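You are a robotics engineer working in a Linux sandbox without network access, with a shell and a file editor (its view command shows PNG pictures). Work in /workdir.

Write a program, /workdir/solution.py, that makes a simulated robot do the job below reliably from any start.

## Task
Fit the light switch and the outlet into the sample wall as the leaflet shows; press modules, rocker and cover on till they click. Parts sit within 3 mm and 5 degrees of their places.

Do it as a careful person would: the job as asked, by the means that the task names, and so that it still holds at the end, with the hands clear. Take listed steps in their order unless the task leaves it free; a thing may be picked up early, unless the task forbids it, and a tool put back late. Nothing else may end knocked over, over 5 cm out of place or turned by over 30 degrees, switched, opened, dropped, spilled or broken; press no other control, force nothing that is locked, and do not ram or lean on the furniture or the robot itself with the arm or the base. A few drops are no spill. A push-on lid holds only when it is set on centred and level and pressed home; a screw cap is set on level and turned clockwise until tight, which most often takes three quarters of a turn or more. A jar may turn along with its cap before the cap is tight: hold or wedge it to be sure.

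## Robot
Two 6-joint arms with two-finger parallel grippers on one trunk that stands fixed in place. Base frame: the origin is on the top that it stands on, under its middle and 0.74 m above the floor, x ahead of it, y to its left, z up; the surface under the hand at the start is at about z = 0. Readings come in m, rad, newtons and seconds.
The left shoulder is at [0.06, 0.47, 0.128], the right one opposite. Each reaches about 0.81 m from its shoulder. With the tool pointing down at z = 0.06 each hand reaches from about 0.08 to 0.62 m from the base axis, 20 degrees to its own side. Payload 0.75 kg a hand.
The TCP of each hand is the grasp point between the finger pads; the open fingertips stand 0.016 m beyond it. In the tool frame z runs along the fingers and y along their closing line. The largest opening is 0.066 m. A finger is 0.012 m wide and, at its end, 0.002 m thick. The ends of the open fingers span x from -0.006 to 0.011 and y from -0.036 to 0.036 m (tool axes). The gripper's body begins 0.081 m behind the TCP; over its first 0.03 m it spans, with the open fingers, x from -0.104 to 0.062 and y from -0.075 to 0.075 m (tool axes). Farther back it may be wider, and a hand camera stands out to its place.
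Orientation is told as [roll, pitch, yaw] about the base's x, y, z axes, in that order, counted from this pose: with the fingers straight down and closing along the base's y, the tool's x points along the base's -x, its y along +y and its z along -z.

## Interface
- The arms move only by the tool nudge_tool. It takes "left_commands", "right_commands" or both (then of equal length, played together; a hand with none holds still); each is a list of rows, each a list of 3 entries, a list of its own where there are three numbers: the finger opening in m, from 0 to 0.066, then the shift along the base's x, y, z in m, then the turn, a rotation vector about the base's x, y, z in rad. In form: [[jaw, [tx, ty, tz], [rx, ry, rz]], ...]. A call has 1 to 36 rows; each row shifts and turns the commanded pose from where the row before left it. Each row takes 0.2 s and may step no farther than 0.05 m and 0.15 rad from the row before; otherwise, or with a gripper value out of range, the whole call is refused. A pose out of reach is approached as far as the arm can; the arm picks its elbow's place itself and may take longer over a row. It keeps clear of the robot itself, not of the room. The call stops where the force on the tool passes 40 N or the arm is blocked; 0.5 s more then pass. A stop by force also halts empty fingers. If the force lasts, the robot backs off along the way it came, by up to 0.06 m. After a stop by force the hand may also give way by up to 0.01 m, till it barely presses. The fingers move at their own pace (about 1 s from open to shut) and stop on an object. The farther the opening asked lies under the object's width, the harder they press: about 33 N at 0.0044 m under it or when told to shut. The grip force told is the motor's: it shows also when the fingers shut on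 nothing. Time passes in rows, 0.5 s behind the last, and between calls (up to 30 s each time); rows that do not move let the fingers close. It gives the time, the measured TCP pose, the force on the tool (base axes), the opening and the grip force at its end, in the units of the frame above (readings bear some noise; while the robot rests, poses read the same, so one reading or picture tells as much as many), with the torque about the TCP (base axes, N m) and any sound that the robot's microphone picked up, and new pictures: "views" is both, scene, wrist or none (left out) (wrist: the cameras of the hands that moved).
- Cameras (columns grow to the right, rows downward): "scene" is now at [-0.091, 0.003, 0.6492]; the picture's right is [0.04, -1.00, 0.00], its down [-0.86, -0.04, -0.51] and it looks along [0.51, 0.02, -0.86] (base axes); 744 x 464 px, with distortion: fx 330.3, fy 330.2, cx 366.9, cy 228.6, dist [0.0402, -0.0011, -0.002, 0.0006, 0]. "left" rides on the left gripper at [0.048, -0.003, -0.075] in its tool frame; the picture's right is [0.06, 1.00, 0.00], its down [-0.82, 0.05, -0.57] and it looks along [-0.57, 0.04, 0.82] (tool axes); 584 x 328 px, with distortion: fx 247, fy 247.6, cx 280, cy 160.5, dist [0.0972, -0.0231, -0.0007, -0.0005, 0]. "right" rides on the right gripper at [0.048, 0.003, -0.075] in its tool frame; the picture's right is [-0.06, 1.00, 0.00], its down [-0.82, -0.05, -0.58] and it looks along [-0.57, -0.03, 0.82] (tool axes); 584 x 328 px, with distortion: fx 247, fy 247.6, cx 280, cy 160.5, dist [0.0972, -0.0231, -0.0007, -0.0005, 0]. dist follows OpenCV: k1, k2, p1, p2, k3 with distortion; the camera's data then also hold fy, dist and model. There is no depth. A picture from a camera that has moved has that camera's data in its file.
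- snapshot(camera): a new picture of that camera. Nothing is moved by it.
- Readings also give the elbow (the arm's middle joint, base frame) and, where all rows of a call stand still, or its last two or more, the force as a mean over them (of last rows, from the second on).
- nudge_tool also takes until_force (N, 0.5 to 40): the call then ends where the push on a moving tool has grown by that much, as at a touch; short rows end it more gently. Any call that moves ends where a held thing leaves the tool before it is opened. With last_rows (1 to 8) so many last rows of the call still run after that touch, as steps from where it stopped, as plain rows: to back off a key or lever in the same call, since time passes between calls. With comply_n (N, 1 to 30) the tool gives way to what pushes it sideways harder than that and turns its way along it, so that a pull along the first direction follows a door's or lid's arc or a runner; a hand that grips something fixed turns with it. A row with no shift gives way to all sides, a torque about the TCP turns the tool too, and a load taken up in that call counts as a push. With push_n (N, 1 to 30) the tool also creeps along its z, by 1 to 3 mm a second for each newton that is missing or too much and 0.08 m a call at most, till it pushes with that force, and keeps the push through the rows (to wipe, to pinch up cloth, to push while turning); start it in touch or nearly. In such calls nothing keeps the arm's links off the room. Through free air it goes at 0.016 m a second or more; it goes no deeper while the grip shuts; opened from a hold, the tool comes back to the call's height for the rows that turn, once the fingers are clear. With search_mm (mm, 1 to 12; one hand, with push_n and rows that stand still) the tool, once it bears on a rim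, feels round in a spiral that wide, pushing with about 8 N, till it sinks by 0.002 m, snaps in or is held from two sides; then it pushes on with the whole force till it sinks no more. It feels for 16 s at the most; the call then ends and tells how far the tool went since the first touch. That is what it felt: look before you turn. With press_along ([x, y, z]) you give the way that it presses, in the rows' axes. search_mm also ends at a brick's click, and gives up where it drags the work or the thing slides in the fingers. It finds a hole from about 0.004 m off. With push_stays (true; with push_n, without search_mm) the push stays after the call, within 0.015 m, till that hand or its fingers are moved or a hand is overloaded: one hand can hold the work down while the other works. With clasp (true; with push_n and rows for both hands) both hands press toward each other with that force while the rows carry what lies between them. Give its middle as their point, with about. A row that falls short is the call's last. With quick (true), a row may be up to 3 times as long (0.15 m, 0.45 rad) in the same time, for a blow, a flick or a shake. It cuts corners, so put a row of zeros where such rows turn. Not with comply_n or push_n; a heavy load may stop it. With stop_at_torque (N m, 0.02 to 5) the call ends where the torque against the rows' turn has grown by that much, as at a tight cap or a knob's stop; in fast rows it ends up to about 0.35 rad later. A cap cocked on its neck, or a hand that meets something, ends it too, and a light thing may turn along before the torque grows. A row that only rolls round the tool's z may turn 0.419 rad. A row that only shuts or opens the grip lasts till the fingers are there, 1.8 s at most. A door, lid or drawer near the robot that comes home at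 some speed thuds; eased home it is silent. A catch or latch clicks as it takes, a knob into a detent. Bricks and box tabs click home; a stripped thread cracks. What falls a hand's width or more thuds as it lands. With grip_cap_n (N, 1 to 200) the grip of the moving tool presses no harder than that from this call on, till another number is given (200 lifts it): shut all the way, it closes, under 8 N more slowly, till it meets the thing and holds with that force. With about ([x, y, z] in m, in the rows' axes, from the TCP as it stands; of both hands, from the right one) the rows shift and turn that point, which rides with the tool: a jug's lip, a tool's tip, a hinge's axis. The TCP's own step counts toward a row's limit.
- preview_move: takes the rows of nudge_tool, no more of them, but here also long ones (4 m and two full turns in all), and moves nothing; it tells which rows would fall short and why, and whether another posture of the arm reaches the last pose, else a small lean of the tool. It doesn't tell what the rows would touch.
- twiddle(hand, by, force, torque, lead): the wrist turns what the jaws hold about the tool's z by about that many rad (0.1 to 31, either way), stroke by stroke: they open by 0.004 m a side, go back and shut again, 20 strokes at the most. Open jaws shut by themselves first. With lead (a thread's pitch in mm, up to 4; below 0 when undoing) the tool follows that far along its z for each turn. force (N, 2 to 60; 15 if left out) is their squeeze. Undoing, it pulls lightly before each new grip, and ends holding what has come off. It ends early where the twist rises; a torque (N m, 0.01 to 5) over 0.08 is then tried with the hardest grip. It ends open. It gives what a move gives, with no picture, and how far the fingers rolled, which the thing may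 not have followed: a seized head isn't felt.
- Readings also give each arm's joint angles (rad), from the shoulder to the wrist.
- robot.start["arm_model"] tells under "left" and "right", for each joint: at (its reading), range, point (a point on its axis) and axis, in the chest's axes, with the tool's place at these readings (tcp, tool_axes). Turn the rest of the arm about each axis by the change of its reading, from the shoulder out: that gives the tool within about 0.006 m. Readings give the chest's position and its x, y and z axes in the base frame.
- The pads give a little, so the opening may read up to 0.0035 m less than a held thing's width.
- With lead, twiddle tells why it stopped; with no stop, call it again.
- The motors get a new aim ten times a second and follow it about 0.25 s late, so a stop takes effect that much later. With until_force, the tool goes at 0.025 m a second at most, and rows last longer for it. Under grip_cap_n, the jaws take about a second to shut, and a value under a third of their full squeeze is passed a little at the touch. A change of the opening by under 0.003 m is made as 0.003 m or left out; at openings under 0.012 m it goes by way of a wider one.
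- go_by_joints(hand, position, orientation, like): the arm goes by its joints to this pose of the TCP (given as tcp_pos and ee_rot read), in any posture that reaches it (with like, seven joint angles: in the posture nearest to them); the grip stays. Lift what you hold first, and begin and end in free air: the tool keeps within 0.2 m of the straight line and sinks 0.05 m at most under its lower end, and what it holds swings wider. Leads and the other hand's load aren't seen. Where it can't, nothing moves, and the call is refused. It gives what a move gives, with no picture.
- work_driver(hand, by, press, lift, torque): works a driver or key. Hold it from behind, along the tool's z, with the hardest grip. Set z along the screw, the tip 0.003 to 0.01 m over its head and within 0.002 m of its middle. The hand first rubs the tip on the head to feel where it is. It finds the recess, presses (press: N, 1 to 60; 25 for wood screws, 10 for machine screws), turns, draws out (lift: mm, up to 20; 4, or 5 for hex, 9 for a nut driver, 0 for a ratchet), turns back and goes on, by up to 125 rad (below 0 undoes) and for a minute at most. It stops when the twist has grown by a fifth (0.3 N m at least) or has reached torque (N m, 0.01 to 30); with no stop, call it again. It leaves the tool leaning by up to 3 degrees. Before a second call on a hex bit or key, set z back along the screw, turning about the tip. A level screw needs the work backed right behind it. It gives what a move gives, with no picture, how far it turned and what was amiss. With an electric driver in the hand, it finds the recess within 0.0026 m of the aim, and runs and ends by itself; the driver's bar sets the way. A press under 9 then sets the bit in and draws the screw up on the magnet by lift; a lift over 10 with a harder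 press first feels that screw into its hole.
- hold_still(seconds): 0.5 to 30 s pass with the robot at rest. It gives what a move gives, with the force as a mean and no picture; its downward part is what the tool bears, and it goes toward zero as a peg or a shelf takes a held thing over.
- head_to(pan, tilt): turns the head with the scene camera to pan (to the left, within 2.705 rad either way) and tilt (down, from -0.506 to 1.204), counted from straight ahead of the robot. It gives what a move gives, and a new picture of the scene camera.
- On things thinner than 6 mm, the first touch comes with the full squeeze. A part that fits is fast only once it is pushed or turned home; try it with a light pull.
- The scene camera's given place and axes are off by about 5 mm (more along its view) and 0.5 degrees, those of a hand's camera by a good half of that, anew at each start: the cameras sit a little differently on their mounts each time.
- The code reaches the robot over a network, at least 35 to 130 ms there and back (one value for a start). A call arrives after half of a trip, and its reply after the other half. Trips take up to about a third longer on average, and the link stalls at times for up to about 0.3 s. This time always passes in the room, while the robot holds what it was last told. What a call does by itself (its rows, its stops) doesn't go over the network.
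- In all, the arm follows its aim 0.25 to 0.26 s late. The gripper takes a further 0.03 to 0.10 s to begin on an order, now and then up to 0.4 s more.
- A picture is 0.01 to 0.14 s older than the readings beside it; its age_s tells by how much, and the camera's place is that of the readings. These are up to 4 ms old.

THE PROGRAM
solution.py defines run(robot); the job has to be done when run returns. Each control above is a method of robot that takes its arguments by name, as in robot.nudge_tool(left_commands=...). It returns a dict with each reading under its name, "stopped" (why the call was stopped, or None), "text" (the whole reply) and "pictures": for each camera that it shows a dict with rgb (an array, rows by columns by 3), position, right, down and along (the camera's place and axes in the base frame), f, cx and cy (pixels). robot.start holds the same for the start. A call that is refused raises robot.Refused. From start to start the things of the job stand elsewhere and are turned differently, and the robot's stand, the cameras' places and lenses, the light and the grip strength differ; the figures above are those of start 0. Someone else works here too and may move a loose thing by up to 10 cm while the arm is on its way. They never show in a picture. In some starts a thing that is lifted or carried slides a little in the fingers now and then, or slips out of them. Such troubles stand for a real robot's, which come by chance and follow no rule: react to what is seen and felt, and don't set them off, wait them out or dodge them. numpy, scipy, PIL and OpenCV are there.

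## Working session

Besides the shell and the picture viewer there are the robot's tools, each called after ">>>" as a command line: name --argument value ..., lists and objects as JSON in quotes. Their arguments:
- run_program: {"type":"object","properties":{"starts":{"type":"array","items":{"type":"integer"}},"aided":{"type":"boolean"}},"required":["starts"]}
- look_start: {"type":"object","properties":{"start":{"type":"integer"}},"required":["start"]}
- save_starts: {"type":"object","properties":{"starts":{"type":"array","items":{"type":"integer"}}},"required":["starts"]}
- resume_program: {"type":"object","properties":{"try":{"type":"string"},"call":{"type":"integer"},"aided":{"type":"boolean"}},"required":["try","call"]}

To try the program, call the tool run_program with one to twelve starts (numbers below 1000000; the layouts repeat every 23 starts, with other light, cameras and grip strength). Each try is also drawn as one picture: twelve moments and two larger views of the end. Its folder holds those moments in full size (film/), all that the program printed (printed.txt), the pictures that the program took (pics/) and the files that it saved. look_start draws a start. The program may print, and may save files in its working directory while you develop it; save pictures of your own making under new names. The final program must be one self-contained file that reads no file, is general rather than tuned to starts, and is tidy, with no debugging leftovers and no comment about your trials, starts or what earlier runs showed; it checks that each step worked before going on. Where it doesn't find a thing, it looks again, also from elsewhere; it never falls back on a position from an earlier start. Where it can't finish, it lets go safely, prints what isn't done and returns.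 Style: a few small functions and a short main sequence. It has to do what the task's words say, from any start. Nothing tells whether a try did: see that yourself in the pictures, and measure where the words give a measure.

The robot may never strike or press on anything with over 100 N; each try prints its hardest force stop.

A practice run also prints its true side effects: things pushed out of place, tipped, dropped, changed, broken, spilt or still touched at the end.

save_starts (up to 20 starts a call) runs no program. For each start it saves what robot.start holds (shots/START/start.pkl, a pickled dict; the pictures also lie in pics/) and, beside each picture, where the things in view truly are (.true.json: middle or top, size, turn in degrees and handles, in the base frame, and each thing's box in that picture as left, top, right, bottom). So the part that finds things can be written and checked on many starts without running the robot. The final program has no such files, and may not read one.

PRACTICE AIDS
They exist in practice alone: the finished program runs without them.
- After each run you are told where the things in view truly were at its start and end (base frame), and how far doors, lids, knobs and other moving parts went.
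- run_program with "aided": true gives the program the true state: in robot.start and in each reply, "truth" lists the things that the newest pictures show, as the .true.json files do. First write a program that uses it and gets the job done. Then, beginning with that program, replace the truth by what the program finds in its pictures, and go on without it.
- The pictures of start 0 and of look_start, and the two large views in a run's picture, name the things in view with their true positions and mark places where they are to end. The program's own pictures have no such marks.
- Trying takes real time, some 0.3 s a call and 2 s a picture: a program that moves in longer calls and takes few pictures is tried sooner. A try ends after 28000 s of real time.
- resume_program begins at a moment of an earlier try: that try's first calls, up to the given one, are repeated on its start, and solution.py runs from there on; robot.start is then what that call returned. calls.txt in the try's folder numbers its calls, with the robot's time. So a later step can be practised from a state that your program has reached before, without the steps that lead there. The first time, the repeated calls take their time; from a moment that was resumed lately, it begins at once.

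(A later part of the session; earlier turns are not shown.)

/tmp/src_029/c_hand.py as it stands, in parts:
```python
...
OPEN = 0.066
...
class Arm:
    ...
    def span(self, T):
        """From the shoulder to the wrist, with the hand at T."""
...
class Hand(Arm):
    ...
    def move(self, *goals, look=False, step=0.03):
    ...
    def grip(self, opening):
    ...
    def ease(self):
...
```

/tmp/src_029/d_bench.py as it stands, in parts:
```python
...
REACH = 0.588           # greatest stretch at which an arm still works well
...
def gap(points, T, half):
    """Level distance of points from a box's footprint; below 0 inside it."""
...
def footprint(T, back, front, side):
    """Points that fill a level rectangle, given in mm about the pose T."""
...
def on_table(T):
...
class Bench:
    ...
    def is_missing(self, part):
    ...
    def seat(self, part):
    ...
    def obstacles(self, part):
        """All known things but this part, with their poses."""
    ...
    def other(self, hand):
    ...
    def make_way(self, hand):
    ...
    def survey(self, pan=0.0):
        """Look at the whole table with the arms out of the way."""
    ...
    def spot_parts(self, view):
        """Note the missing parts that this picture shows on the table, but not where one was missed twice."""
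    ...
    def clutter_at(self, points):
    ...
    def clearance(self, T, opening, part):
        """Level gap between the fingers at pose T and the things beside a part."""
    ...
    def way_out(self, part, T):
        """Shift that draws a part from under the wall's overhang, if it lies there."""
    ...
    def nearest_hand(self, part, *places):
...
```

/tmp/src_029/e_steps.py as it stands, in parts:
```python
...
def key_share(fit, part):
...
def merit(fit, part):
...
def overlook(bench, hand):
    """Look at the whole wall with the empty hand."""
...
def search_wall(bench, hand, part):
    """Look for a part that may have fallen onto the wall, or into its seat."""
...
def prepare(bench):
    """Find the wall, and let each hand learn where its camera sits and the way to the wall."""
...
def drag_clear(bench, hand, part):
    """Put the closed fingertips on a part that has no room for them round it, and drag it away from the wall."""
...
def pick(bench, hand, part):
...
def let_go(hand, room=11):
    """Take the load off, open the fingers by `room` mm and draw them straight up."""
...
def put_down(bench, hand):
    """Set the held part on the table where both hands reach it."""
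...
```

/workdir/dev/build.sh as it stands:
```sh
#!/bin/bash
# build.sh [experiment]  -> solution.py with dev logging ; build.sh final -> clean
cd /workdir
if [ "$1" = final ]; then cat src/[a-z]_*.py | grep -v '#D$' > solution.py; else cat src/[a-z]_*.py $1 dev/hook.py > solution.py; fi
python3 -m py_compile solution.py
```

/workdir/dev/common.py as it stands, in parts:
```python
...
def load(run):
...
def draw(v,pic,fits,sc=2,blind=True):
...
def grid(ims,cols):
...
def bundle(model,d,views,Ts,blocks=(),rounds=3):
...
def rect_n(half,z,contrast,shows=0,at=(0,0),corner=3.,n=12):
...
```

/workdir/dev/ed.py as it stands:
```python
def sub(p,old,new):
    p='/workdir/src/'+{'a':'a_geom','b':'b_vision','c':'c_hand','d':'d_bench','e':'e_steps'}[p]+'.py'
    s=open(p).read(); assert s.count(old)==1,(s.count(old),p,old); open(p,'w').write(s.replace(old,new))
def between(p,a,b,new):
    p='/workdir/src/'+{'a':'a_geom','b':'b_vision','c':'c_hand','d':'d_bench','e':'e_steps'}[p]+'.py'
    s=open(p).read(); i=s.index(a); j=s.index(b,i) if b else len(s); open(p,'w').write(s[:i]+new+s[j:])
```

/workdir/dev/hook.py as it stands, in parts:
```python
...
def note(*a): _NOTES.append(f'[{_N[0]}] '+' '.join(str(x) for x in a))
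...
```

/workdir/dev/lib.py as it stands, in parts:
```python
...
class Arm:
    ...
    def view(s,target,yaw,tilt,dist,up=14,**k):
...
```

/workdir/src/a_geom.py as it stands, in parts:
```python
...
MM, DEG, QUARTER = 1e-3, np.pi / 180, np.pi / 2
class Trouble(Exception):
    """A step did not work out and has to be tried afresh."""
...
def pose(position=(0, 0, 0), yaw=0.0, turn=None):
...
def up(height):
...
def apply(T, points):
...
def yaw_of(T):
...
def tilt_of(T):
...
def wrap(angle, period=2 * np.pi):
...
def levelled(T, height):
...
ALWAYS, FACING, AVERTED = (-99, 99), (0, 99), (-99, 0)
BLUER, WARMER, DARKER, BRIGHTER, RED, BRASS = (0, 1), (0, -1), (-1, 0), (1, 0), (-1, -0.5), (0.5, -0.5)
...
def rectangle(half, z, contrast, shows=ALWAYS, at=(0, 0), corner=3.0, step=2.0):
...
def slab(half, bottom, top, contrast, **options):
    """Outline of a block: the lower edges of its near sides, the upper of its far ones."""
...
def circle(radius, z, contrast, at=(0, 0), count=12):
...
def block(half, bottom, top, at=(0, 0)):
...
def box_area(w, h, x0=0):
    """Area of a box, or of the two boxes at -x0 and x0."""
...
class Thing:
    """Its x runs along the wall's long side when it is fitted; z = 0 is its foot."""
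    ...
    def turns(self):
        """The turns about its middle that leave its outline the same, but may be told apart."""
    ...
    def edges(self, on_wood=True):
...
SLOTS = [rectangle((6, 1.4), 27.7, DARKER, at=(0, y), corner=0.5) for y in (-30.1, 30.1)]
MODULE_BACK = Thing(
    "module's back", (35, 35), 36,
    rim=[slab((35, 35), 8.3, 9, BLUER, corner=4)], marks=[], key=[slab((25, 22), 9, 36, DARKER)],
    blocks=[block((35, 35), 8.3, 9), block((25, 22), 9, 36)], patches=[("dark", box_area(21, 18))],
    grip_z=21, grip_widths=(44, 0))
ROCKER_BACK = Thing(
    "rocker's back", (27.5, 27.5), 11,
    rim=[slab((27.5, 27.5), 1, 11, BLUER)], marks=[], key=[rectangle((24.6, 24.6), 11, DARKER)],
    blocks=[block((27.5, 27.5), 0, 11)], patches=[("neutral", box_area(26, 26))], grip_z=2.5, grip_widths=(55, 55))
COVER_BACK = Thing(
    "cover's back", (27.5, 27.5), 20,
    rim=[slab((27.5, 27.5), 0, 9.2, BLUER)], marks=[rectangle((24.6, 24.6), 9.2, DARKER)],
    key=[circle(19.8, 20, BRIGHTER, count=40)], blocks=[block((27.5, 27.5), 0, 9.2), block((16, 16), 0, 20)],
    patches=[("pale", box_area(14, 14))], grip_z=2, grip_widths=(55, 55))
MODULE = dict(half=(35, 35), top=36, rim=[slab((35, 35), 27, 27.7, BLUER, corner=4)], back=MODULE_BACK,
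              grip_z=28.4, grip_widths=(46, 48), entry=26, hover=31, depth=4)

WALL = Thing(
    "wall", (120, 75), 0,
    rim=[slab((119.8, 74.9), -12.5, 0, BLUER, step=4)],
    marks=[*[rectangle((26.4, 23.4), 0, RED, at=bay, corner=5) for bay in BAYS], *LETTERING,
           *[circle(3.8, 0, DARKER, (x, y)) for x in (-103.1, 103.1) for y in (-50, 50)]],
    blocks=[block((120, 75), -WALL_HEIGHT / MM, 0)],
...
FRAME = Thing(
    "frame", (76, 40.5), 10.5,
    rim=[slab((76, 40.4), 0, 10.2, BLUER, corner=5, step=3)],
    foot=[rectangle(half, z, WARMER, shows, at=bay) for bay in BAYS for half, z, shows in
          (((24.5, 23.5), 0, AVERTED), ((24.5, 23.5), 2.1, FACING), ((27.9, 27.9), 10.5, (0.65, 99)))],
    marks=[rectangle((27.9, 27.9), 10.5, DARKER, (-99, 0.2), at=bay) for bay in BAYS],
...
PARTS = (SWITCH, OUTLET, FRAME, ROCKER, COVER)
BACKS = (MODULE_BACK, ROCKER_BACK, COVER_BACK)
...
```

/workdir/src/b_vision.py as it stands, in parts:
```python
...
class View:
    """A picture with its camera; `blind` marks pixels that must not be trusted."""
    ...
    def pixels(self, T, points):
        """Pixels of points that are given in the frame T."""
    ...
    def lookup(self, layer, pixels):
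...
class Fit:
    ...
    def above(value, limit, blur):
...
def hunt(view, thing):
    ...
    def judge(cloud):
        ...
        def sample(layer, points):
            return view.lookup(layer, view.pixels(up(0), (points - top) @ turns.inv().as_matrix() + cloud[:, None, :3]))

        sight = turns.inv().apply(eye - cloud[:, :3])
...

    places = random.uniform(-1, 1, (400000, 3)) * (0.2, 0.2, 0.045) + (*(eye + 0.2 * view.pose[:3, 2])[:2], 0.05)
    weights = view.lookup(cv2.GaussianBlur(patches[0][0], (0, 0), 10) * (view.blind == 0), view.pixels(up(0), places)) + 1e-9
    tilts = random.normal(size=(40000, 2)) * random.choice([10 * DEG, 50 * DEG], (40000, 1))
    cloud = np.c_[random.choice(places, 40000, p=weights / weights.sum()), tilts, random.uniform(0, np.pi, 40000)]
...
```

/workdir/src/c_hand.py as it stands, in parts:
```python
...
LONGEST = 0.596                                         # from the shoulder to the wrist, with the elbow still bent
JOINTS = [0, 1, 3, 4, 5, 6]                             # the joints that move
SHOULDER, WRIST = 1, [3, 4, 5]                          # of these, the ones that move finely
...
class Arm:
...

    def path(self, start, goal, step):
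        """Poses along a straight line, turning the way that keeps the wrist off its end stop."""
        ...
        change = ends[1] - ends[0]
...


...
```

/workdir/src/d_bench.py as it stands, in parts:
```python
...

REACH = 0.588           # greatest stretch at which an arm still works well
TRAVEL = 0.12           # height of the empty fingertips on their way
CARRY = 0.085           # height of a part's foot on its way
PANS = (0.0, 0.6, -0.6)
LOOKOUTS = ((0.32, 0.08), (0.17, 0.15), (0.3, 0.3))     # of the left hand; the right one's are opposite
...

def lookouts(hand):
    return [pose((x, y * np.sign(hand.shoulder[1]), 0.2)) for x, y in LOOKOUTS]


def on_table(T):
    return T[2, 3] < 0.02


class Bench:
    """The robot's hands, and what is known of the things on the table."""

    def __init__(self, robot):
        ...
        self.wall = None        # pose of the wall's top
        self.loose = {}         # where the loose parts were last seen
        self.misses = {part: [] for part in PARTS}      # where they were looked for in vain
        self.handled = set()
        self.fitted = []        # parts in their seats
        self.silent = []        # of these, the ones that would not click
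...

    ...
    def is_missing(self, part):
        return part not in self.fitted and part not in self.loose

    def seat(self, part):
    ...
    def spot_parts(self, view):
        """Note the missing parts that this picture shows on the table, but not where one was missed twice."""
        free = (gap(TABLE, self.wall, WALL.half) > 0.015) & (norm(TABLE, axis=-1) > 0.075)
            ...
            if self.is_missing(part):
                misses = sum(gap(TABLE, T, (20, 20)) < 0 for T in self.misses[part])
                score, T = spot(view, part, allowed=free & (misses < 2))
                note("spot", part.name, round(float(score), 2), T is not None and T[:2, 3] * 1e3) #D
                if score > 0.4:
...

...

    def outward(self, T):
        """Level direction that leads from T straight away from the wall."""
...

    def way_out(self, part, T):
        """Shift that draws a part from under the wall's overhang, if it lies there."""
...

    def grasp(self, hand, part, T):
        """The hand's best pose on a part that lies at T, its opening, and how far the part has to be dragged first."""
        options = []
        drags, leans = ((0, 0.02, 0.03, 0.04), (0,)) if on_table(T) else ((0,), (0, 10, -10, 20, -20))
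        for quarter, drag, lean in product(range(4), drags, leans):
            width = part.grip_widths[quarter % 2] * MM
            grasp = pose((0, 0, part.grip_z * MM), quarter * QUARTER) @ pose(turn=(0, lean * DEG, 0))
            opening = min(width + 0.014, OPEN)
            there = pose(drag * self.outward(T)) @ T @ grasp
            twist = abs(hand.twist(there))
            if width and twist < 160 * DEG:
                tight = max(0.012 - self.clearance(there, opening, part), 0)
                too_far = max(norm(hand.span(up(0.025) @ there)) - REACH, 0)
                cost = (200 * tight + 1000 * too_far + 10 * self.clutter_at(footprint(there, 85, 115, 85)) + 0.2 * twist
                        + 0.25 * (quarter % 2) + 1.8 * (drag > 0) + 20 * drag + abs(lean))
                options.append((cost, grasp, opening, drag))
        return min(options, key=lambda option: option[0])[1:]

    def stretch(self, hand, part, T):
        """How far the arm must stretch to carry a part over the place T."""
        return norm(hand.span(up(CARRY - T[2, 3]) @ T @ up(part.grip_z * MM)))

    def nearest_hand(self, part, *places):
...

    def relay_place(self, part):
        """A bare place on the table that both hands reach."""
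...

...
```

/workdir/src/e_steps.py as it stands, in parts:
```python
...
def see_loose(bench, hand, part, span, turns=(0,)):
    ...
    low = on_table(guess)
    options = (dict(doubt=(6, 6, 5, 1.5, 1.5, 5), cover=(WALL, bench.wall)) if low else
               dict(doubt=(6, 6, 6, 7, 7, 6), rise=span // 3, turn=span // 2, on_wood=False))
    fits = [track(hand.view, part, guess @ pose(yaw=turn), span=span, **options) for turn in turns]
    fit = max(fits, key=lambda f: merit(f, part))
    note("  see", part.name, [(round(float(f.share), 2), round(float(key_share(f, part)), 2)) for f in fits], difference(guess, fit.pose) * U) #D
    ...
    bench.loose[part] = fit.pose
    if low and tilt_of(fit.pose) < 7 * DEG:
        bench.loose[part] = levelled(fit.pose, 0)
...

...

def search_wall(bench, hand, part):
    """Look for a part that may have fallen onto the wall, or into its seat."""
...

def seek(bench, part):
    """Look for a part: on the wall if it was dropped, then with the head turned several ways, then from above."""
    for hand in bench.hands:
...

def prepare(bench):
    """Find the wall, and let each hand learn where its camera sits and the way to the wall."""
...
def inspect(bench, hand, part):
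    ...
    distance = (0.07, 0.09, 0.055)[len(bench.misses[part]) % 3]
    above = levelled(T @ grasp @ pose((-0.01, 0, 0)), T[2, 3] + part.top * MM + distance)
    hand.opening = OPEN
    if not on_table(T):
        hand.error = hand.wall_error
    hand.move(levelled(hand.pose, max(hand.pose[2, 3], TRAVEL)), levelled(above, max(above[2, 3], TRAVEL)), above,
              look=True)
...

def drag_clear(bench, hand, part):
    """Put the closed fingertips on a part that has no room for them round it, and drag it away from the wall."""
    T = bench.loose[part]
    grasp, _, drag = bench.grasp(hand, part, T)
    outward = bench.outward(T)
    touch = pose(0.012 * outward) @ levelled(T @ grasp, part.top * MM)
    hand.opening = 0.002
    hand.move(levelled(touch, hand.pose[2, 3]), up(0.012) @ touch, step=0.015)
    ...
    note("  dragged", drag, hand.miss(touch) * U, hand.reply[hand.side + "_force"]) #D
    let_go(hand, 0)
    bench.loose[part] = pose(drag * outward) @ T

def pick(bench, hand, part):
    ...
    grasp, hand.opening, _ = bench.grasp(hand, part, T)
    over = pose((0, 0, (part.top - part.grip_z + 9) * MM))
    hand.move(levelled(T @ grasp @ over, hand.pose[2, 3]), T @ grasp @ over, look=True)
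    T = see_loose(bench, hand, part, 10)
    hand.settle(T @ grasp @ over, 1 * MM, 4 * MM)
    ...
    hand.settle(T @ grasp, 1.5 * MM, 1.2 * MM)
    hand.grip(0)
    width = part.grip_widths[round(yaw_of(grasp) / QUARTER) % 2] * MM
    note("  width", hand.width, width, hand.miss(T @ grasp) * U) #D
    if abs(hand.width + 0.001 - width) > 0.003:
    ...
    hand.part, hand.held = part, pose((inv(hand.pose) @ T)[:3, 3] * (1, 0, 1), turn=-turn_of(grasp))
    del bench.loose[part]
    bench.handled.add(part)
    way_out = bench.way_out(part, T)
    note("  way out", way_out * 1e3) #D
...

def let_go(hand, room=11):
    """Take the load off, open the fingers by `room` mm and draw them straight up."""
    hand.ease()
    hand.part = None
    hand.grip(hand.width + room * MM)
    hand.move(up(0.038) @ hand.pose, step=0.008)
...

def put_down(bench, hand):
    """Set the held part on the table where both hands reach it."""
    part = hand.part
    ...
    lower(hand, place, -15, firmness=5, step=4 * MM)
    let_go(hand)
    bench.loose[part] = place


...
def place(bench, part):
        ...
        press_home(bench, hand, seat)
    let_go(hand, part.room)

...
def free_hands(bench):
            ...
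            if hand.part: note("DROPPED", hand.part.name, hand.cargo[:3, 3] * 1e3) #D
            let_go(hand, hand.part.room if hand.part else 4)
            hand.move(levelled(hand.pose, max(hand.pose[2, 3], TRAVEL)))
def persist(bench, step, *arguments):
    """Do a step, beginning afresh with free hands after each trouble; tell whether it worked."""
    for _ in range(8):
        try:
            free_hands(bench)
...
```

View /workdir/dev/a.png

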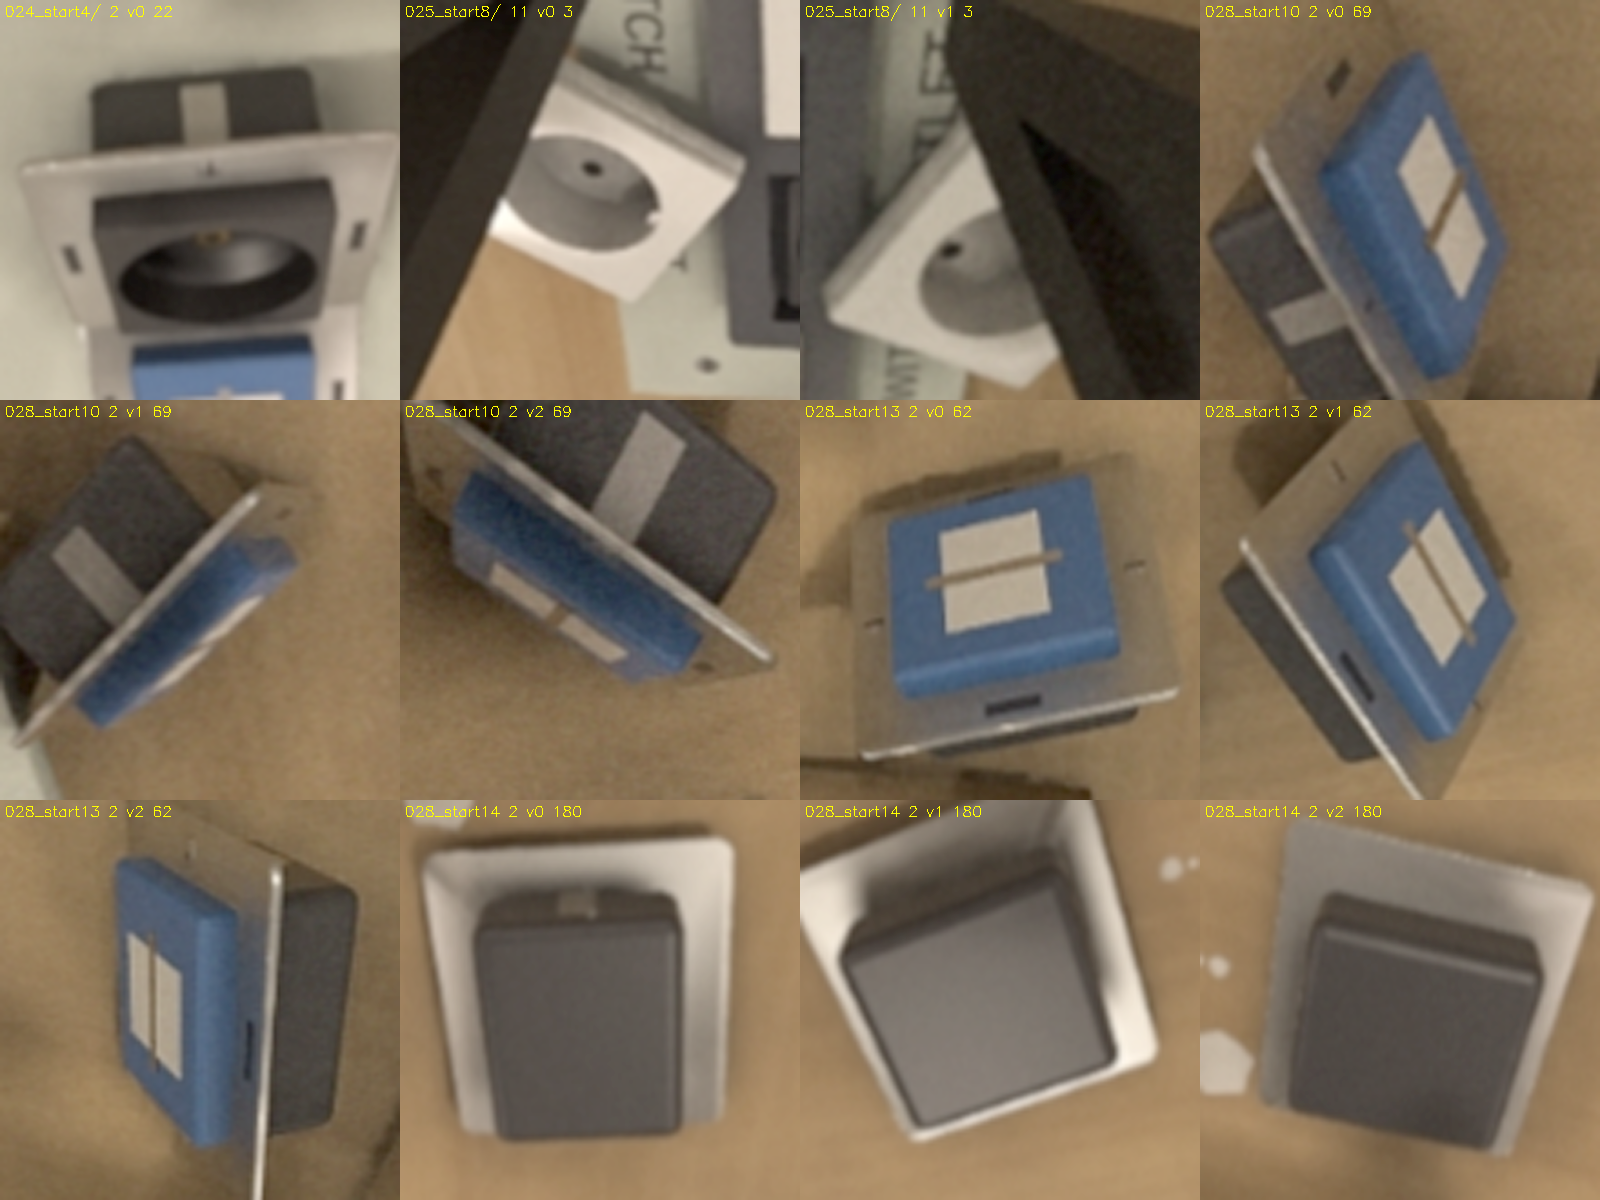

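```bash
cd /workdir/dev && cat > t19.py <<'EOF'
from common import *
R=pickle.load(open('cands.pkl','rb'))
def data(word):
    vs,Ts,ps=[],[],[]
    for r,name,t,k,wall,out in R:
        if word in name and t['tilt']>150:
            g=max([c for c in out if c['right']],key=lambda c:c['share']+c['key'],default=None)
            if g:
                p,cam,blind=pickle.load(open(r[0],'rb'))[r[1]]['views'][k][:3]; v=View(p,cam); v.blind=blind
                vs.append(v); Ts.append(g['pose']); ps.append(p)
    return vs,Ts,ps
def show(vs,Ts,ps,fits,E):
    ims=[]
    for v,T,p,f in zip(vs,Ts,ps,fits):
        im=draw(v,p,[(E,T,f.seen,f.found)],4,False); u=v.pixels(T,np.array([[0,0,.01]]))[0]*4
        ims.append(cv2.getRectSubPix(im,(400,400),tuple(map(float,u))))
    return ims
A=[]
def sl(half,b,t,c,**o): return np.vstack([rect_n(half,b,c,FACING,**o),rect_n(half,t,c,AVERTED,**o)])
vs,Ts,ps=data('module')
m=lambda d:np.vstack([sl((35,35),8.3,9,BLUER,corner=4,n=25),sl((d['w'],d['h']),9,d['t'],DARKER,n=20)])
d,Ts,fits=bundle(m,dict(w=25,h=22,t=36),vs,Ts,MODULE_BACK.blocks); A+=show(vs,Ts,ps,fits,m(d))
vs,Ts,ps=data('rocker')
m=lambda d:np.vstack([sl((27.5,27.5),d['b'],11,BLUER,n=24),rect_n((d['i'],d['i']),11,DARKER,ALWAYS,n=20)])
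d,Ts,fits=bundle(m,dict(b=1,i=24.6),vs,Ts,ROCKER_BACK.blocks); A+=show(vs,Ts,ps,fits,m(d))[:7]
vs,Ts,ps=data('cover')
m=lambda d:np.vstack([sl((27.5,27.5),0,9.2,BLUER,n=24),rect_n((d['i'],d['i']),9.2,DARKER,ALWAYS,n=20),circle(d['r'],d['t'],BRIGHTER,count=40)])
d,Ts,fits=bundle(m,dict(i=24.6,r=19.8,t=20),vs,Ts,COVER_BACK.blocks); A+=show(vs,Ts,ps,fits,m(d))[:3]
cv2.imwrite('a.png',grid(A,4))
EOF
python3 t19.py
```

```text
{'w': 25.55, 'h': 22.04, 't': 33.39} 0.10561706232954439 [np.float64(0.81), np.float64(0.86)]
{'b': 0.59, 'i': 24.22} 0.14638879896875534 [np.float64(0.98), np.float64(0.99), np.float64(0.74), np.float64(0.8), np.float64(0.77), np.float64(0.89), np.float64(0.68), np.float64(0.83)]
{'i': 24.38, 'r': 20.22, 't': 17.76} 0.1638161928834402 [np.float64(0.73), np.float64(0.84), np.float64(0.67), np.float64(0.92), np.float64(0.72), np.float64(0.86)]
```

View /workdir/dev/a.png

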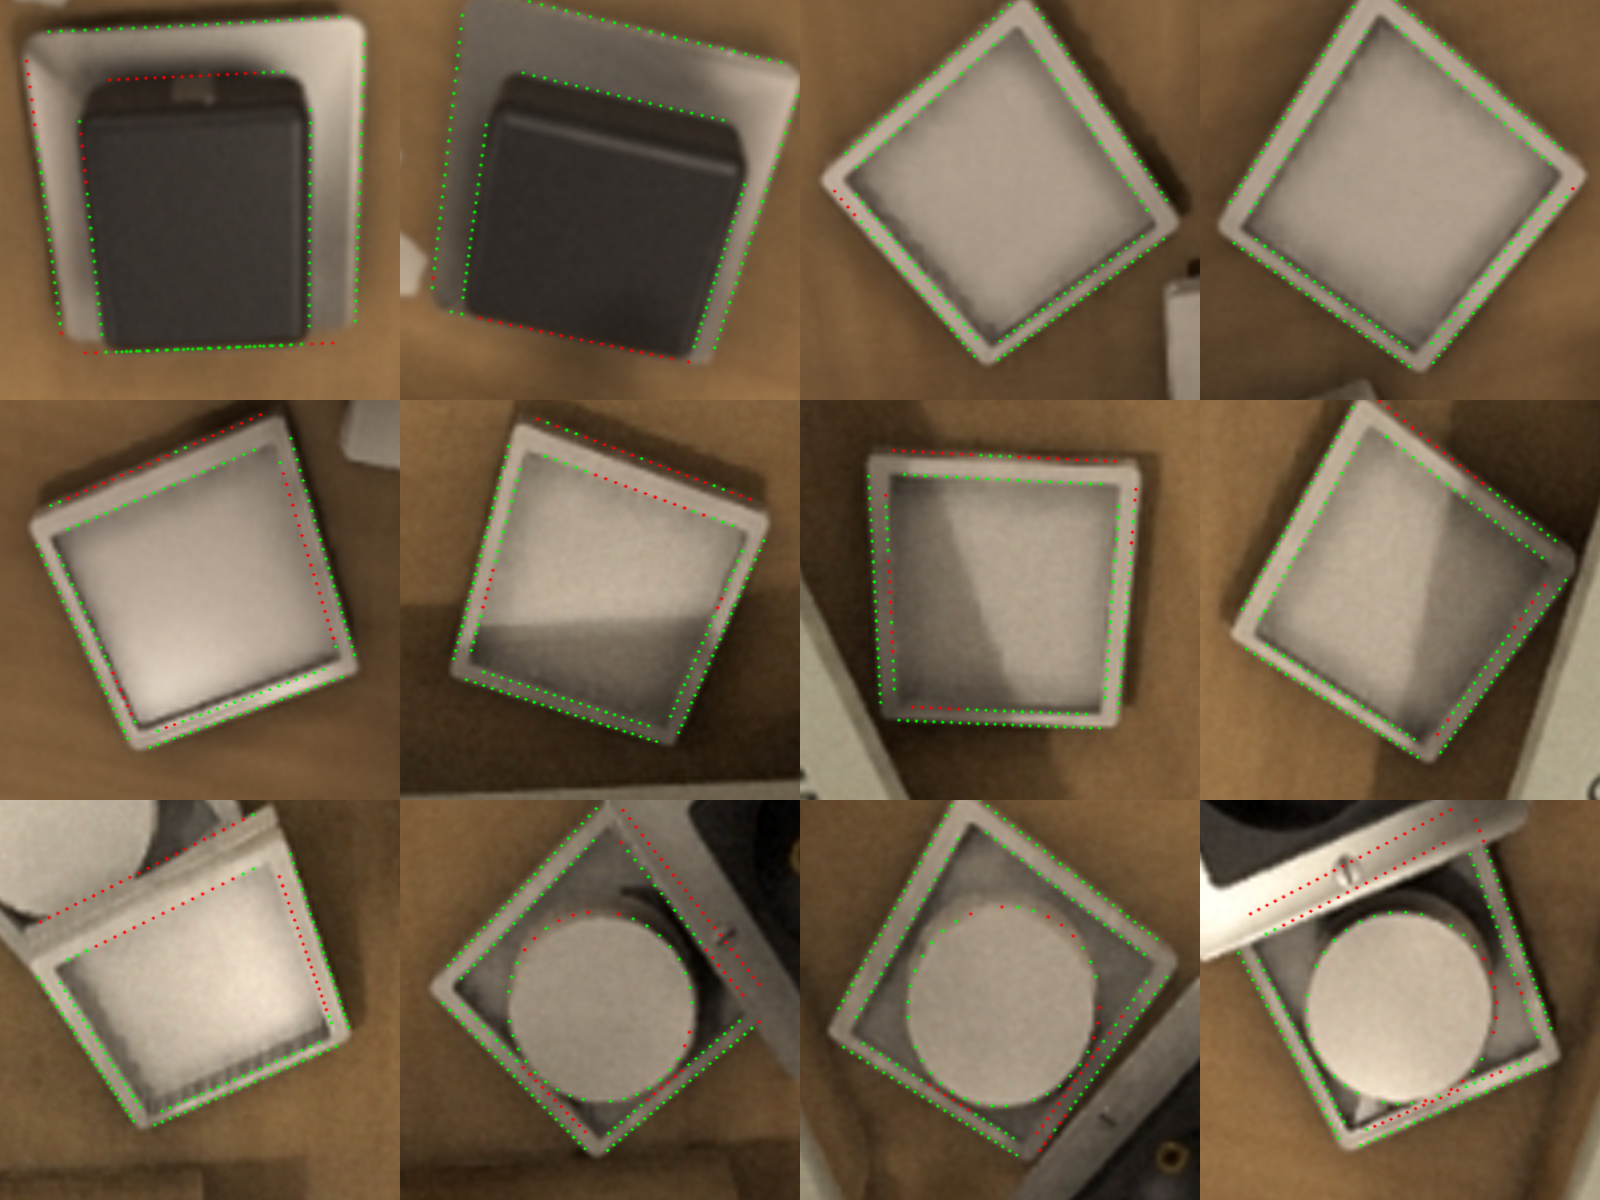

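```bash
cd /workdir/dev && python3 - <<'EOF'
from ed import *
between('a','MODULE_BACK = Thing(','MODULE = dict(','''MODULE_BACK = Thing(
    "module's back", (35, 35), 36,
    rim=[slab((35, 35), 8.3, 9, BLUER, corner=4)], marks=[], key=[slab((25.3, 22), 9, 34.5, DARKER)],
    blocks=[block((35, 35), 8.3, 9), block((25.3, 22), 9, 35)], patches=[("dark", box_area(21, 18))],
    grip_z=19, grip_widths=(44, 0))
ROCKER_BACK = Thing(
    "rocker's back", (27.5, 27.5), 11,
    rim=[slab((27.5, 27.5), 0.6, 11, BLUER)], marks=[rectangle((24.3, 24.3), 11, DARKER)],
    blocks=[block((27.5, 27.5), 0, 11)], patches=[("neutral", box_area(26, 26))], grip_z=1.5, grip_widths=(55, 55))
COVER_BACK = Thing(
    "cover's back", (27.5, 27.5), 20,
    rim=[slab((27.5, 27.5), 0, 9.2, BLUER)],
    marks=[rectangle((24.4, 24.4), 9.2, DARKER), circle(20, 18.8, BRIGHTER, count=40)],
    blocks=[block((27.5, 27.5), 0, 9.2), block((14, 14), 0, 18)], patches=[("neutral", box_area(26, 26))],
    grip_z=1.5, grip_widths=(55, 55))
''')
sub('b','''    weights = view.lookup(cv2.GaussianBlur(patches[0][0], (0, 0), 10) * (view.blind == 0), view.pixels(up(0), places)) + 1e-9
''','''    likely = cv2.GaussianBlur(patches[0][0], (0, 0), 10) * (view.blind == 0) + 1e-9
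    weights = view.lookup(likely, view.pixels(up(0), places))
''')
sub('b','''            return view.lookup(layer, view.pixels(up(0), (points - top) @ turns.inv().as_matrix() + cloud[:, None, :3]))
''','''            placed = (points - top) @ turns.inv().as_matrix() + cloud[:, None, :3]
            return view.lookup(layer, view.pixels(up(0), placed))
''')

sub('d','''def lookouts(hand):''','''BODY = np.vstack([footprint(up(z), 62, front, 75) for z, front in ((0.096, 104), (0.126, 104), (0.25, 62))])


def lookouts(hand):''')
sub('d','''def on_table(T):
    return T[2, 3] < 0.02
''','''def on_table(T):
    return T[2, 3] < 0.02 and tilt_of(T) < 10 * DEG


def has_tumbled(face, T):
    return face in BACKS or tilt_of(T) > 30 * DEG
''')
sub('d','''        self.loose = {}         # where the loose parts were last seen
        self.misses = {part: [] for part in PARTS}      # where they were looked for in vain
        self.handled = set()
''','''        self.loose = {}         # where the loose parts were last seen; one that is upside down goes by its back
        self.misses = {face: [] for face in PARTS + BACKS}      # where they were looked for in vain
        self.handled = set()
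        self.released = None    # where the fingers last parted from a thing
''')
sub('d','''        return part not in self.fitted and part not in self.loose
''','''        return part not in self.fitted and not any(face in self.loose for face in part.faces)

    def ruled_out(self, face, points):
        """Whether it was looked for at these points twice in vain."""
        return sum(gap(points, T, (20, 20)) < 0 for T in self.misses[face]) >= 2
''')
sub('d','''                misses = sum(gap(TABLE, T, (20, 20)) < 0 for T in self.misses[part])
                score, T = spot(view, part, allowed=free & (misses < 2))
''','''                score, T = spot(view, part, allowed=free & np.logical_not(self.ruled_out(part, TABLE)))
''')
sub('d','''        """Note the missing parts that this picture shows on the table, but not where one was missed twice."""''','''        """Note the missing parts that this picture shows flat on the table."""''')
between('d','    def outward(self, T):','    def way_out(','''    def headroom(self, T):
        """Least height of the gripper's body, with the hand at T, over the table and the things on it."""
        points = apply(T, BODY)
        tops = [(gap(points, place, thing.half) < 0.015) * (place[2, 3] + thing.top * MM)
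                for thing, place in self.obstacles(None)]
        return (points[:, 2] - np.max(tops, 0)).min()

    def outward(self, T):
        """Level direction that leads from T straight away from the wall, or from an arm's foot if one is near."""
        for hand in self.hands:
            away = (T[:3, 3] - hand.shoulder) * (1, 1, 0)
            if norm(away) < 0.21:
                return away / norm(away)
        local = (inv(self.wall) @ T)[:2, 3]
        axis = np.argmax(abs(local) - np.array(WALL.half) * MM)
        return self.wall[:3, axis] * np.sign(local[axis])

''')
between('d','    def grasp(self, hand, part, T):','    def stretch(','''    def grasp(self, hand, part, T):
        """The hand's best pose on a part that lies at T, its opening, and how far the part has to be dragged first."""
        drags = (0, 0.02, 0.03, 0.04, 0.06) if on_table(T) else (0,)
        leans = (0, 20, 35, 50, 60) if has_tumbled(part, T) else (0,) if on_table(T) else (0, 10, -10, 20, -20)
        best_lean = FLIP_LEAN if part in BACKS else 0
        options = []
        for quarter, drag, lean in product(range(4), drags, leans):
            width = part.grip_widths[quarter % 2] * MM
            depth = part.grip_z + 5 * abs(np.sin(lean * DEG))
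            grasp = pose((0, 0, depth * MM), quarter * QUARTER) @ pose(turn=(0, lean * DEG, 0))
            opening = min(width + 0.014, OPEN)
            there = pose(drag * self.outward(T)) @ T @ grasp
            if width and abs(hand.twist(there)) < 160 * DEG:
                level = levelled(there, there[2, 3])
                cost = (200 * max(0.012 - self.clearance(level, opening, part), 0)
                        + 1000 * max(0.015 - self.headroom(there), 0) + hand.strain(there)
                        + 10 * self.clutter_at(footprint(level, 85, 115, 85)) + 0.25 * (quarter % 2)
                        + 1.8 * (drag > 0) + 20 * drag + 8 * (lean != best_lean) + 0.03 * abs(lean))
                options.append((cost, grasp, opening, drag))
        return min(options, key=lambda option: option[0])[1:]

''')
sub('d','''REACH = 0.588           # greatest stretch at which an arm still works well
''','')
sub('d','''PANS = (''','''FLIP_LEAN, FLIP_TILT = 35, -78      # degrees: the hand's lean on a part that is upside down, and when it lets go
PANS = (''')
sub('c','''JOINTS = [''','''REACH = 0.588                                           # the same, at which an arm still works well
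JOINTS = [''')
sub('c','''    def path(self, start, goal, step):''','''    def strain(self, T):
        """How awkward the low pose T is: too far, too near the arm's foot, twisted, tilted, or in line with the arm."""
        away, twist = (T[:3, 3] - self.shoulder) * (1, 1, 0), abs(self.twist(T))
        too_far = max(norm(self.span(up(0.025) @ T)) - REACH, 0)
        too_near = max(0.148 + 0.052 * min(twist, 1) - norm(away), 0)
        in_line = max(-T[:3, 2] @ away / norm(away) - 0.35, 0)
        return 1000 * (too_far + too_near) + 40 * in_line + 0.2 * twist + (tilt_of(T) / (30 * DEG)) ** 2

    def path(self, start, goal, step):''')
between('d','    def relay_place(self, part):','','''    def crowding(self, part, T, margin):
        """How badly a part at T, with a margin in mm round it, would crowd the other things."""
        area = footprint(T, part.half[0] + margin, part.half[0] + margin, part.half[1] + margin)
        room = min(gap(area, place, thing.half).min() for thing, place in self.obstacles(part))
        return 100 * max(0.02 - room, 0) + 10 * self.clutter_at(area)

    def relay_place(self, part):
        """A bare place on the table that both hands reach."""
        def cost(T):
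            stretch = max(self.stretch(hand, part, T) for hand in self.hands)
            return (self.crowding(part, T, 15) + 200 * max(stretch - REACH + 0.01, 0) + stretch
                    + 5 * self.clutter_at(footprint(T, 110, 110, 110)))

        return min((pose((x, y, 0), yaw_of(self.wall)) for x in np.arange(0.12, 0.36, 0.01)
                    for y in np.arange(-0.12, 0.121, 0.01)), key=cost)

    def tipping_place(self, hand, tilted):
        """A bare place on the table beside which there is room for the hand, tilted so and across its arm."""
        def cost(T):
            return (self.crowding(hand.part, T, 45) + 200 * max(0.01 - self.headroom(T @ tilted), 0)
                    + 10 * self.clutter_at(apply(T @ tilted, BODY)) + 0.1 * abs(hand.bearing(T[:3, 3])))

        return min((pose(hand.shoulder * (1, 1, 0), bearing * DEG) @ pose((distance, 0, 0), twist)
                    for bearing in range(-100, 101, 5) for distance in (0.27, 0.3, 0.34, 0.38, 0.42)
                    for twist in (QUARTER, -QUARTER)), key=cost)
''')

sub('e','''    options = (dict(doubt=(6, 6, 5, 1.5, 1.5, 5), cover=(WALL, bench.wall)) if low else
               dict(doubt=(6, 6, 6, 7, 7, 6), rise=span // 3, turn=span // 2, on_wood=False))
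    fits = [track(hand.view, part, guess @ pose(yaw=turn), span=span, **options) for turn in turns]
''','''    options = (dict(doubt=(6, 6, 5, 1.5, 1.5, 5)) if low else
               dict(doubt=(6, 6, 6, 7, 7, 6), rise=span // 3, turn=span // 2, on_wood=False))
    cover = (WALL, bench.wall) if gap(guess[:3, 3], bench.wall, WALL.half) > 0 else None
    fits = [track(hand.view, part, guess @ pose(yaw=turn), span=span, cover=cover, **options) for turn in turns]
''')
sub('e','''    if low and tilt_of(fit.pose) < 7 * DEG:''','''    if on_table(fit.pose) and tilt_of(fit.pose) < 7 * DEG:''')
between('e','def search_wall(','def prepare(','''def tour(bench, place):
    """Take pictures of the wall, and of a place from all sides; yield the hand that took each."""
    hand = min(bench.hands, key=lambda hand: norm(hand.span(place)))
    overlook(bench, hand)
    yield hand
    for twist in (0, 130, 65, -65, -130):
        hand.move(pose((*place[:2, 3], 0.14), hand.bearing(place[:3, 3]) + twist * DEG) @ pose((-0.09, 0, 0)), look=True)
        yield hand
    overlook(bench, bench.other(hand))
    yield bench.other(hand)


def sightings(bench, view, face):
    """Good fits of a face that lies anyhow, in plain view and at a place where it can be."""
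    for guess, turn in product(hunt(view, face), face.turns):
        fit = track(view, face, guess @ pose(yaw=turn), (5, 5, 6, 7, 7, 6), on_wood=False)
        middle = (fit.pose @ up(face.top * MM / 2))[:3, 3]
        ceiling = 0.1 if gap(middle, bench.wall, WALL.half) < 0.04 else 0.05
        if (min(fit.share, key_share(fit, face)) > (0.72 if face in BACKS else 0.58) and -0.012 < middle[2] < ceiling
                and view.lookup(view.blind, view.pixels(fit.pose, face.edges()[:, :3])).mean() < 0.3
                and all(gap(middle, T, other.half) > -0.008 for other, T in bench.loose.items() if other is not FRAME)
                and not bench.ruled_out(face, middle)):
            yield fit


def search(bench, part):
    """Look for a part that has left the fingers: it may have tumbled, or fallen into its seat."""
    finds = []
    for hand in tour(bench, bench.released):
        finds += [(merit(fit, face), face, fit.pose, hand) for face in part.faces
                  for fit in sightings(bench, hand.view, face)]
        finds.sort(key=lambda find: -find[0])
        note("  hunt", [(round(float(m), 2), f.name, T[:3, 3] * 1e3, round(tilt_of(T) / DEG)) for m, f, T, _ in finds[:1]]) #D
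        if finds and finds[0][0] > 1.8:
            break
    for _, face, T, hand in finds[:1]:
        off = inv(bench.seat(part)) @ T
        if face is part and norm(off[:3, 3]) < 6 * MM and abs(wrap(yaw_of(off), np.pi)) < 5 * DEG:
            bench.fitted.append(part)
            bench.worker = hand
        else:
            bench.loose[face] = T


def seek(bench, part):
    """Look for a part: where it left the fingers, then with the head turned several ways, then from above."""
    if bench.is_missing(part) and not bench.handled.isdisjoint(part.faces):
        search(bench, part)
    for pan in PANS:
        if bench.is_missing(part):
            bench.survey(pan)
    for hand in bench.hands:
        for lookout in lookouts(hand):
            if bench.is_missing(part):
                bench.make_way(hand)
                hand.move(lookout, look=True)
                bench.spot_parts(hand.view)
    if bench.is_missing(part):
        for face in part.faces:
            bench.misses[face].clear()
        raise Trouble(f"the {part.name} is not in sight")


''')
sub('e','''    above = levelled(T @ grasp @ pose((-0.01, 0, 0)), T[2, 3] + part.top * MM + distance)
    hand.opening = OPEN
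    if not on_table(T):
        hand.error = hand.wall_error
''','''    above = T @ grasp @ pose((-0.01, 0, (part.top - part.grip_z) * MM + distance))
    hand.opening = OPEN
    if not on_table(T):
        hand.error = hand.wall_error
''')
between('e','def drag_clear(','    hand.opening = 0.002','''def drag_clear(bench, hand, part):
    """Put the closed fingertips on a part that has no room for the hand round it, and drag it into the open."""
    T = bench.loose[part]
    drag, outward = bench.grasp(hand, part, T)[2], bench.outward(T)
    touch = pose(T[:3, 3] + 0.012 * outward + (0, 0, part.top * MM), hand.bearing(T[:3, 3]))
''')
sub('e','''    let_go(hand, 0)
''','''    let_go(bench, hand, 0)
''')
sub('e','''    over = pose((0, 0, (part.top - part.grip_z + 9) * MM))
    hand.move(levelled(T @ grasp @ over, hand.pose[2, 3]), T @ grasp @ over, look=True)
''','''    over = up((part.top - part.grip_z + 9) * MM / np.cos(tilt_of(grasp)))
    hand.move(T @ grasp @ up(0.045) @ over, T @ grasp @ over, look=True)
''')
sub('e','''    hand.grip(0)
    width = part''','''    hand.grip(0)
    bench.handled.add(part)
    width = part''')
sub('e','''    del bench.loose[part]
    bench.handled.add(part)
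''','''    del bench.loose[part]
''')
sub('e','''def let_go(hand, room=11):
    """Take the load off, open the fingers by `room` mm and draw them straight up."""
    hand.ease()
    hand.part = None
''','''def let_go(bench, hand, room=11):
    """Take the load off, open the fingers by `room` mm and draw them straight up."""
    hand.ease()
    bench.released, hand.part = hand.cargo, None
''')
sub('e','''    let_go(hand)
    bench.loose[part] = place
''','''    let_go(bench, hand)
    bench.loose[part] = place


def tip_out(bench, hand):
    """Turn the held part as far toward right side up as the hand can, and let it go just over a bare place."""
    lean = round(tilt_of(hand.held) / DEG)
    tilt = FLIP_TILT if hand.part in BACKS and lean > FLIP_LEAN - 8 else min(lean, FLIP_LEAN)
    tilted = pose(turn=(0, tilt * DEG, 0))
    lowest = apply(tilted, np.vstack([BODY, apply(hand.held, hand.part.corners)]))[:, 2].min()
    tilted = up(0.012 - lowest) @ tilted
    goal = bench.tipping_place(hand, tilted) @ tilted
    note("  tip", lean, tilt, goal[:3, 3] * 1e3, round(hand.twist(goal) / DEG), bench.headroom(goal)) #D
    hand.move(up(0.14 - hand.pose[2, 3]) @ hand.pose, levelled(goal, 0.14), up(0.08) @ goal)
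    hand.move(goal, step=0.01)
    let_go(bench, hand)
    hand.move(up(0.14 - hand.pose[2, 3]) @ hand.pose, levelled(hand.pose, 0.14))


def set_right(bench, part):
    """Find a part and, as long as it lies on its side or upside down, pick it up and turn it."""
    for _ in range(5):
        seek(bench, part)
        tumbled = [face for face in part.faces if face in bench.loose and has_tumbled(face, bench.loose[face])]
        if not tumbled:
            return
        hand = bench.nearest_hand(tumbled[0], bench.loose[tumbled[0]])
        pick(bench, hand, tumbled[0])
        tip_out(bench, hand)
    raise Trouble(f"the {part.name} does not stay right side up")
''')
sub('e','''    let_go(hand, part.room)''','''    let_go(bench, hand, part.room)''')
sub('e','''    seek(bench, part)
    if part not in bench.fitted:''','''    set_right(bench, part)
    if part not in bench.fitted:''')
sub('e','''            put_down(bench, hand)
        elif''','''            (tip_out if hand.part in BACKS or tilt_of(hand.held) > 25 * DEG else put_down)(bench, hand)
        elif''')
sub('e','''            let_go(hand, hand.part.room if hand.part else 4)''','''            let_go(bench, hand, hand.part.room if hand.part else 4)''')
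sub('e','''    for _ in range(8):
        try:''','''    for _ in range(12):
        try:''')
EOF
cd .. && dev/build.sh && cd dev && cp -r ../src /tmp/src_new && python3 t3.py > /tmp/t3_new.txt; cd .. && mv src src_x && cp -r /tmp/src_028 src && (cd dev && python3 t3.py > /tmp/t3_old.txt); rm -r src && mv src_x src; diff /tmp/t3_old.txt /tmp/t3_new.txt
```

```text
23c23
< 22 sw l  s0.52 c 27 w 4 d0 y-84 | ou r  s0.44 c 46 w 0 d0 y65 | fr lR s0.32 c 99 w 0 d0 y17 | ro r  s0.35 c 11 w 0 d0 y68 | co r  s0.26 c 71 w 0 d0 y139
---
> 22 sw l  s0.52 c 27 w 4 d0 y-84 | ou r  s0.44 c 46 w 0 d0 y65 | fr lR s0.32 c 99 w 0 d0 y17 | ro r  s0.35 c 11 w 0 d0 y68 | co r  s0.26 c 95 w 0 d0 y49
```

```bash
cd /workdir && cat /tmp/t3_new.txt | cut -c1-190; ls /tmp/src_028 src
```

```text
0 sw l  s0.54 c 52 w 0 d0 y-151 | ou r  s0.44 c 26 w 0 d0 y-24 | fr l  s0.29 c 99 w 0 d0 y-34 | ro rR s0.28 c 96 w 0 d0 y104 | co r  s0.35 c 94 w 0 d0 y71
1 sw l  s0.43 c 89 w 0 d0 y-50 | ou r  s0.36 c 92 w 0 d0 y10 | fr lR s0.33 c 99 w 0 d0 y-53 | ro r  s0.30 c 57 w 0 d0 y109 | co r  s0.41 c 99 w 0 d0 y-48
2 sw l  s0.46 c 13 w20 d0 y165 | ou r  s0.53 c 63 w 0 d0 y108 | fr l  s0.33 c 99 w 0 d0 y-82 | ro rR s0.27 c 60 w 0 d0 y71 | co r  s0.32 c 99 w 0 d0 y171
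3 sw l  s0.46 c 98 w 0 d0 y-79 | ou r  s0.45 c 72 w 0 d0 y-18 | fr lR s0.35 c 81 w 0 d0 y-11 | ro r  s0.46 c 40 w 0 d0 y97 | co r  s0.37 c 99 w 0 d0 y56
4 sw l  s0.44 c 99 w 0 d0 y-107 | ou r  s0.35 c 85 w 0 d0 y82 | fr lR s0.37 c 53 w 0 d0 y-161 | ro r  s0.33 c 89 w 0 d0 y151 | co r  s0.29 c 99 w 0 d0 y-31
5 sw l  s0.48 c 26 w 0 d0 y-96 | ou rR s0.46 c 99 w 0 d0 y57 | fr l  s0.29 c 99 w 0 d0 y-91 | ro rR s0.38 c 99 w 0 d0 y82 | co rR s0.37 c 99 w 0 d0 y87
6 sw l  s0.46 c 87 w 0 d0 y31 | ou r  s0.45 c 77 w 0 d0 y110 | fr l  s0.28 c 60 w 0 d0 y-106 | ro rR s0.41 c 39 w 0 d0 y78 | co r  s0.32 c 99 w 0 d0 y53
7 sw r  s0.44 c 60 w 0 d0 y10 | ou r  s0.38 c 85 w 0 d0 y84 | fr l  s0.38 c 99 w 0 d0 y-54 | ro l  s0.57 c-18 w20 d30 y-156 | co r  s0.26 c 99 w 0 d0 y34
8 sw l  s0.46 c 83 w 0 d0 y51 | ou r  s0.44 c 95 w 0 d0 y7 | fr l  s0.30 c 69 w 0 d0 y3 | ro rR s0.38 c 94 w 0 d0 y28 | co r  s0.28 c 99 w 0 d0 y70
9 sw l  s0.33 c 99 w 0 d0 y-120 | ou r  s0.29 c 78 w 0 d0 y85 | fr l  s0.32 c 93 w 0 d0 y-30 | ro r  s0.53 c-29 w20 d40 y125 | co r  s0.37 c 52 w 0 d0 y74
10 sw l  s0.46 c 67 w 0 d0 y-26 | ou r  s0.37 c 99 w 0 d0 y31 | fr lR s0.33 c 99 w 0 d0 y-101 | ro r  s0.36 c 45 w 0 d0 y-11 | co r  s0.30 c 64 w 0 d0 y-21
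11 sw l  s0.39 c 99 w 0 d0 y-115 | ou r  s0.37 c 95 w 0 d0 y-15 | fr l  s0.29 c 99 w 0 d0 y-0 | ro r  s0.24 c 28 w 0 d0 y89 | co r  s0.32 c 30 w 0 d0 y119
12 sw l  s0.40 c 99 w 0 d0 y-82 | ou r  s0.39 c 99 w 0 d0 y72 | fr l  s0.29 c 98 w 0 d0 y-25 | ro r  s0.24 c 99 w 0 d0 y24 | co r  s0.38 c 27 w 0 d0 y67
13 sw l  s0.45 c 92 w 0 d0 y17 | ou r  s0.36 c 99 w 0 d0 y17 | fr lR s0.36 c 68 w 0 d0 y-157 | ro r  s0.39 c 34 w 0 d0 y89 | co r  s0.30 c 61 w 0 d0 y121
14 sw l  s0.48 c 51 w 0 d0 y-114 | ou r  s0.33 c 32 w 0 d0 y34 | fr lR s0.31 c 99 w 0 d0 y2 | ro r  s0.48 c 48 w 0 d0 y80 | co r  s0.38 c 99 w 0 d0 y61
15 sw l  s0.41 c 99 w 0 d0 y-17 | ou rR s0.40 c 99 w 0 d0 y87 | fr l  s0.28 c 99 w 0 d0 y69 | ro rR s0.51 c 65 w 0 d0 y62 | co rR s0.38 c 99 w 0 d0 y106
16 sw l  s0.44 c 69 w 0 d0 y-75 | ou r  s0.43 c 99 w 0 d0 y43 | fr l  s0.27 c 99 w 0 d0 y-6 | ro rR s0.34 c 99 w 0 d0 y79 | co r  s0.28 c 99 w 0 d0 y109
17 sw l  s0.42 c 38 w 0 d0 y-114 | ou r  s0.46 c 29 w 0 d0 y73 | fr lR s0.33 c 99 w 0 d0 y23 | ro r  s0.41 c 27 w 0 d0 y16 | co r  s0.28 c 99 w 0 d0 y149
18 sw l  s0.33 c 44 w 0 d0 y-104 | ou l  s0.43 c 41 w 0 d0 y-70 | fr l  s0.28 c 99 w 0 d0 y-112 | ro rR s0.33 c 99 w 0 d0 y79 | co r  s0.47 c 32 w 0 d0 y114
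19 sw l  s0.48 c 52 w 0 d0 y-125 | ou r  s0.41 c 65 w 0 d0 y90 | fr lR s0.35 c 71 w 0 d0 y10 | ro r  s0.34 c 28 w 0 d0 y65 | co r  s0.30 c 98 w 0 d0 y34
20 sw l  s0.46 c 91 w 0 d0 y-68 | ou r  s0.41 c 91 w 0 d0 y154 | fr lR s0.36 c 75 w 0 d0 y-51 | ro r  s0.34 c 37 w 0 d0 y125 | co r  s0.24 c 99 w 0 d0 y43
21 sw l  s0.48 c 73 w 0 d0 y-29 | ou r  s0.39 c 24 w 0 d0 y25 | fr lR s0.31 c 99 w 0 d0 y20 | ro r  s0.33 c 29 w 0 d0 y81 | co r  s0.38 c 99 w 0 d0 y-27
22 sw l  s0.52 c 27 w 4 d0 y-84 | ou r  s0.44 c 46 w 0 d0 y65 | fr lR s0.32 c 99 w 0 d0 y17 | ro r  s0.35 c 11 w 0 d0 y68 | co r  s0.26 c 95 w 0 d0 y49
/tmp/src_028:
a_geom.py
b_vision.py
c_hand.py
d_bench.py
e_steps.py

src:
a_geom.py
b_vision.py
c_hand.py
d_bench.py
e_steps.py
```

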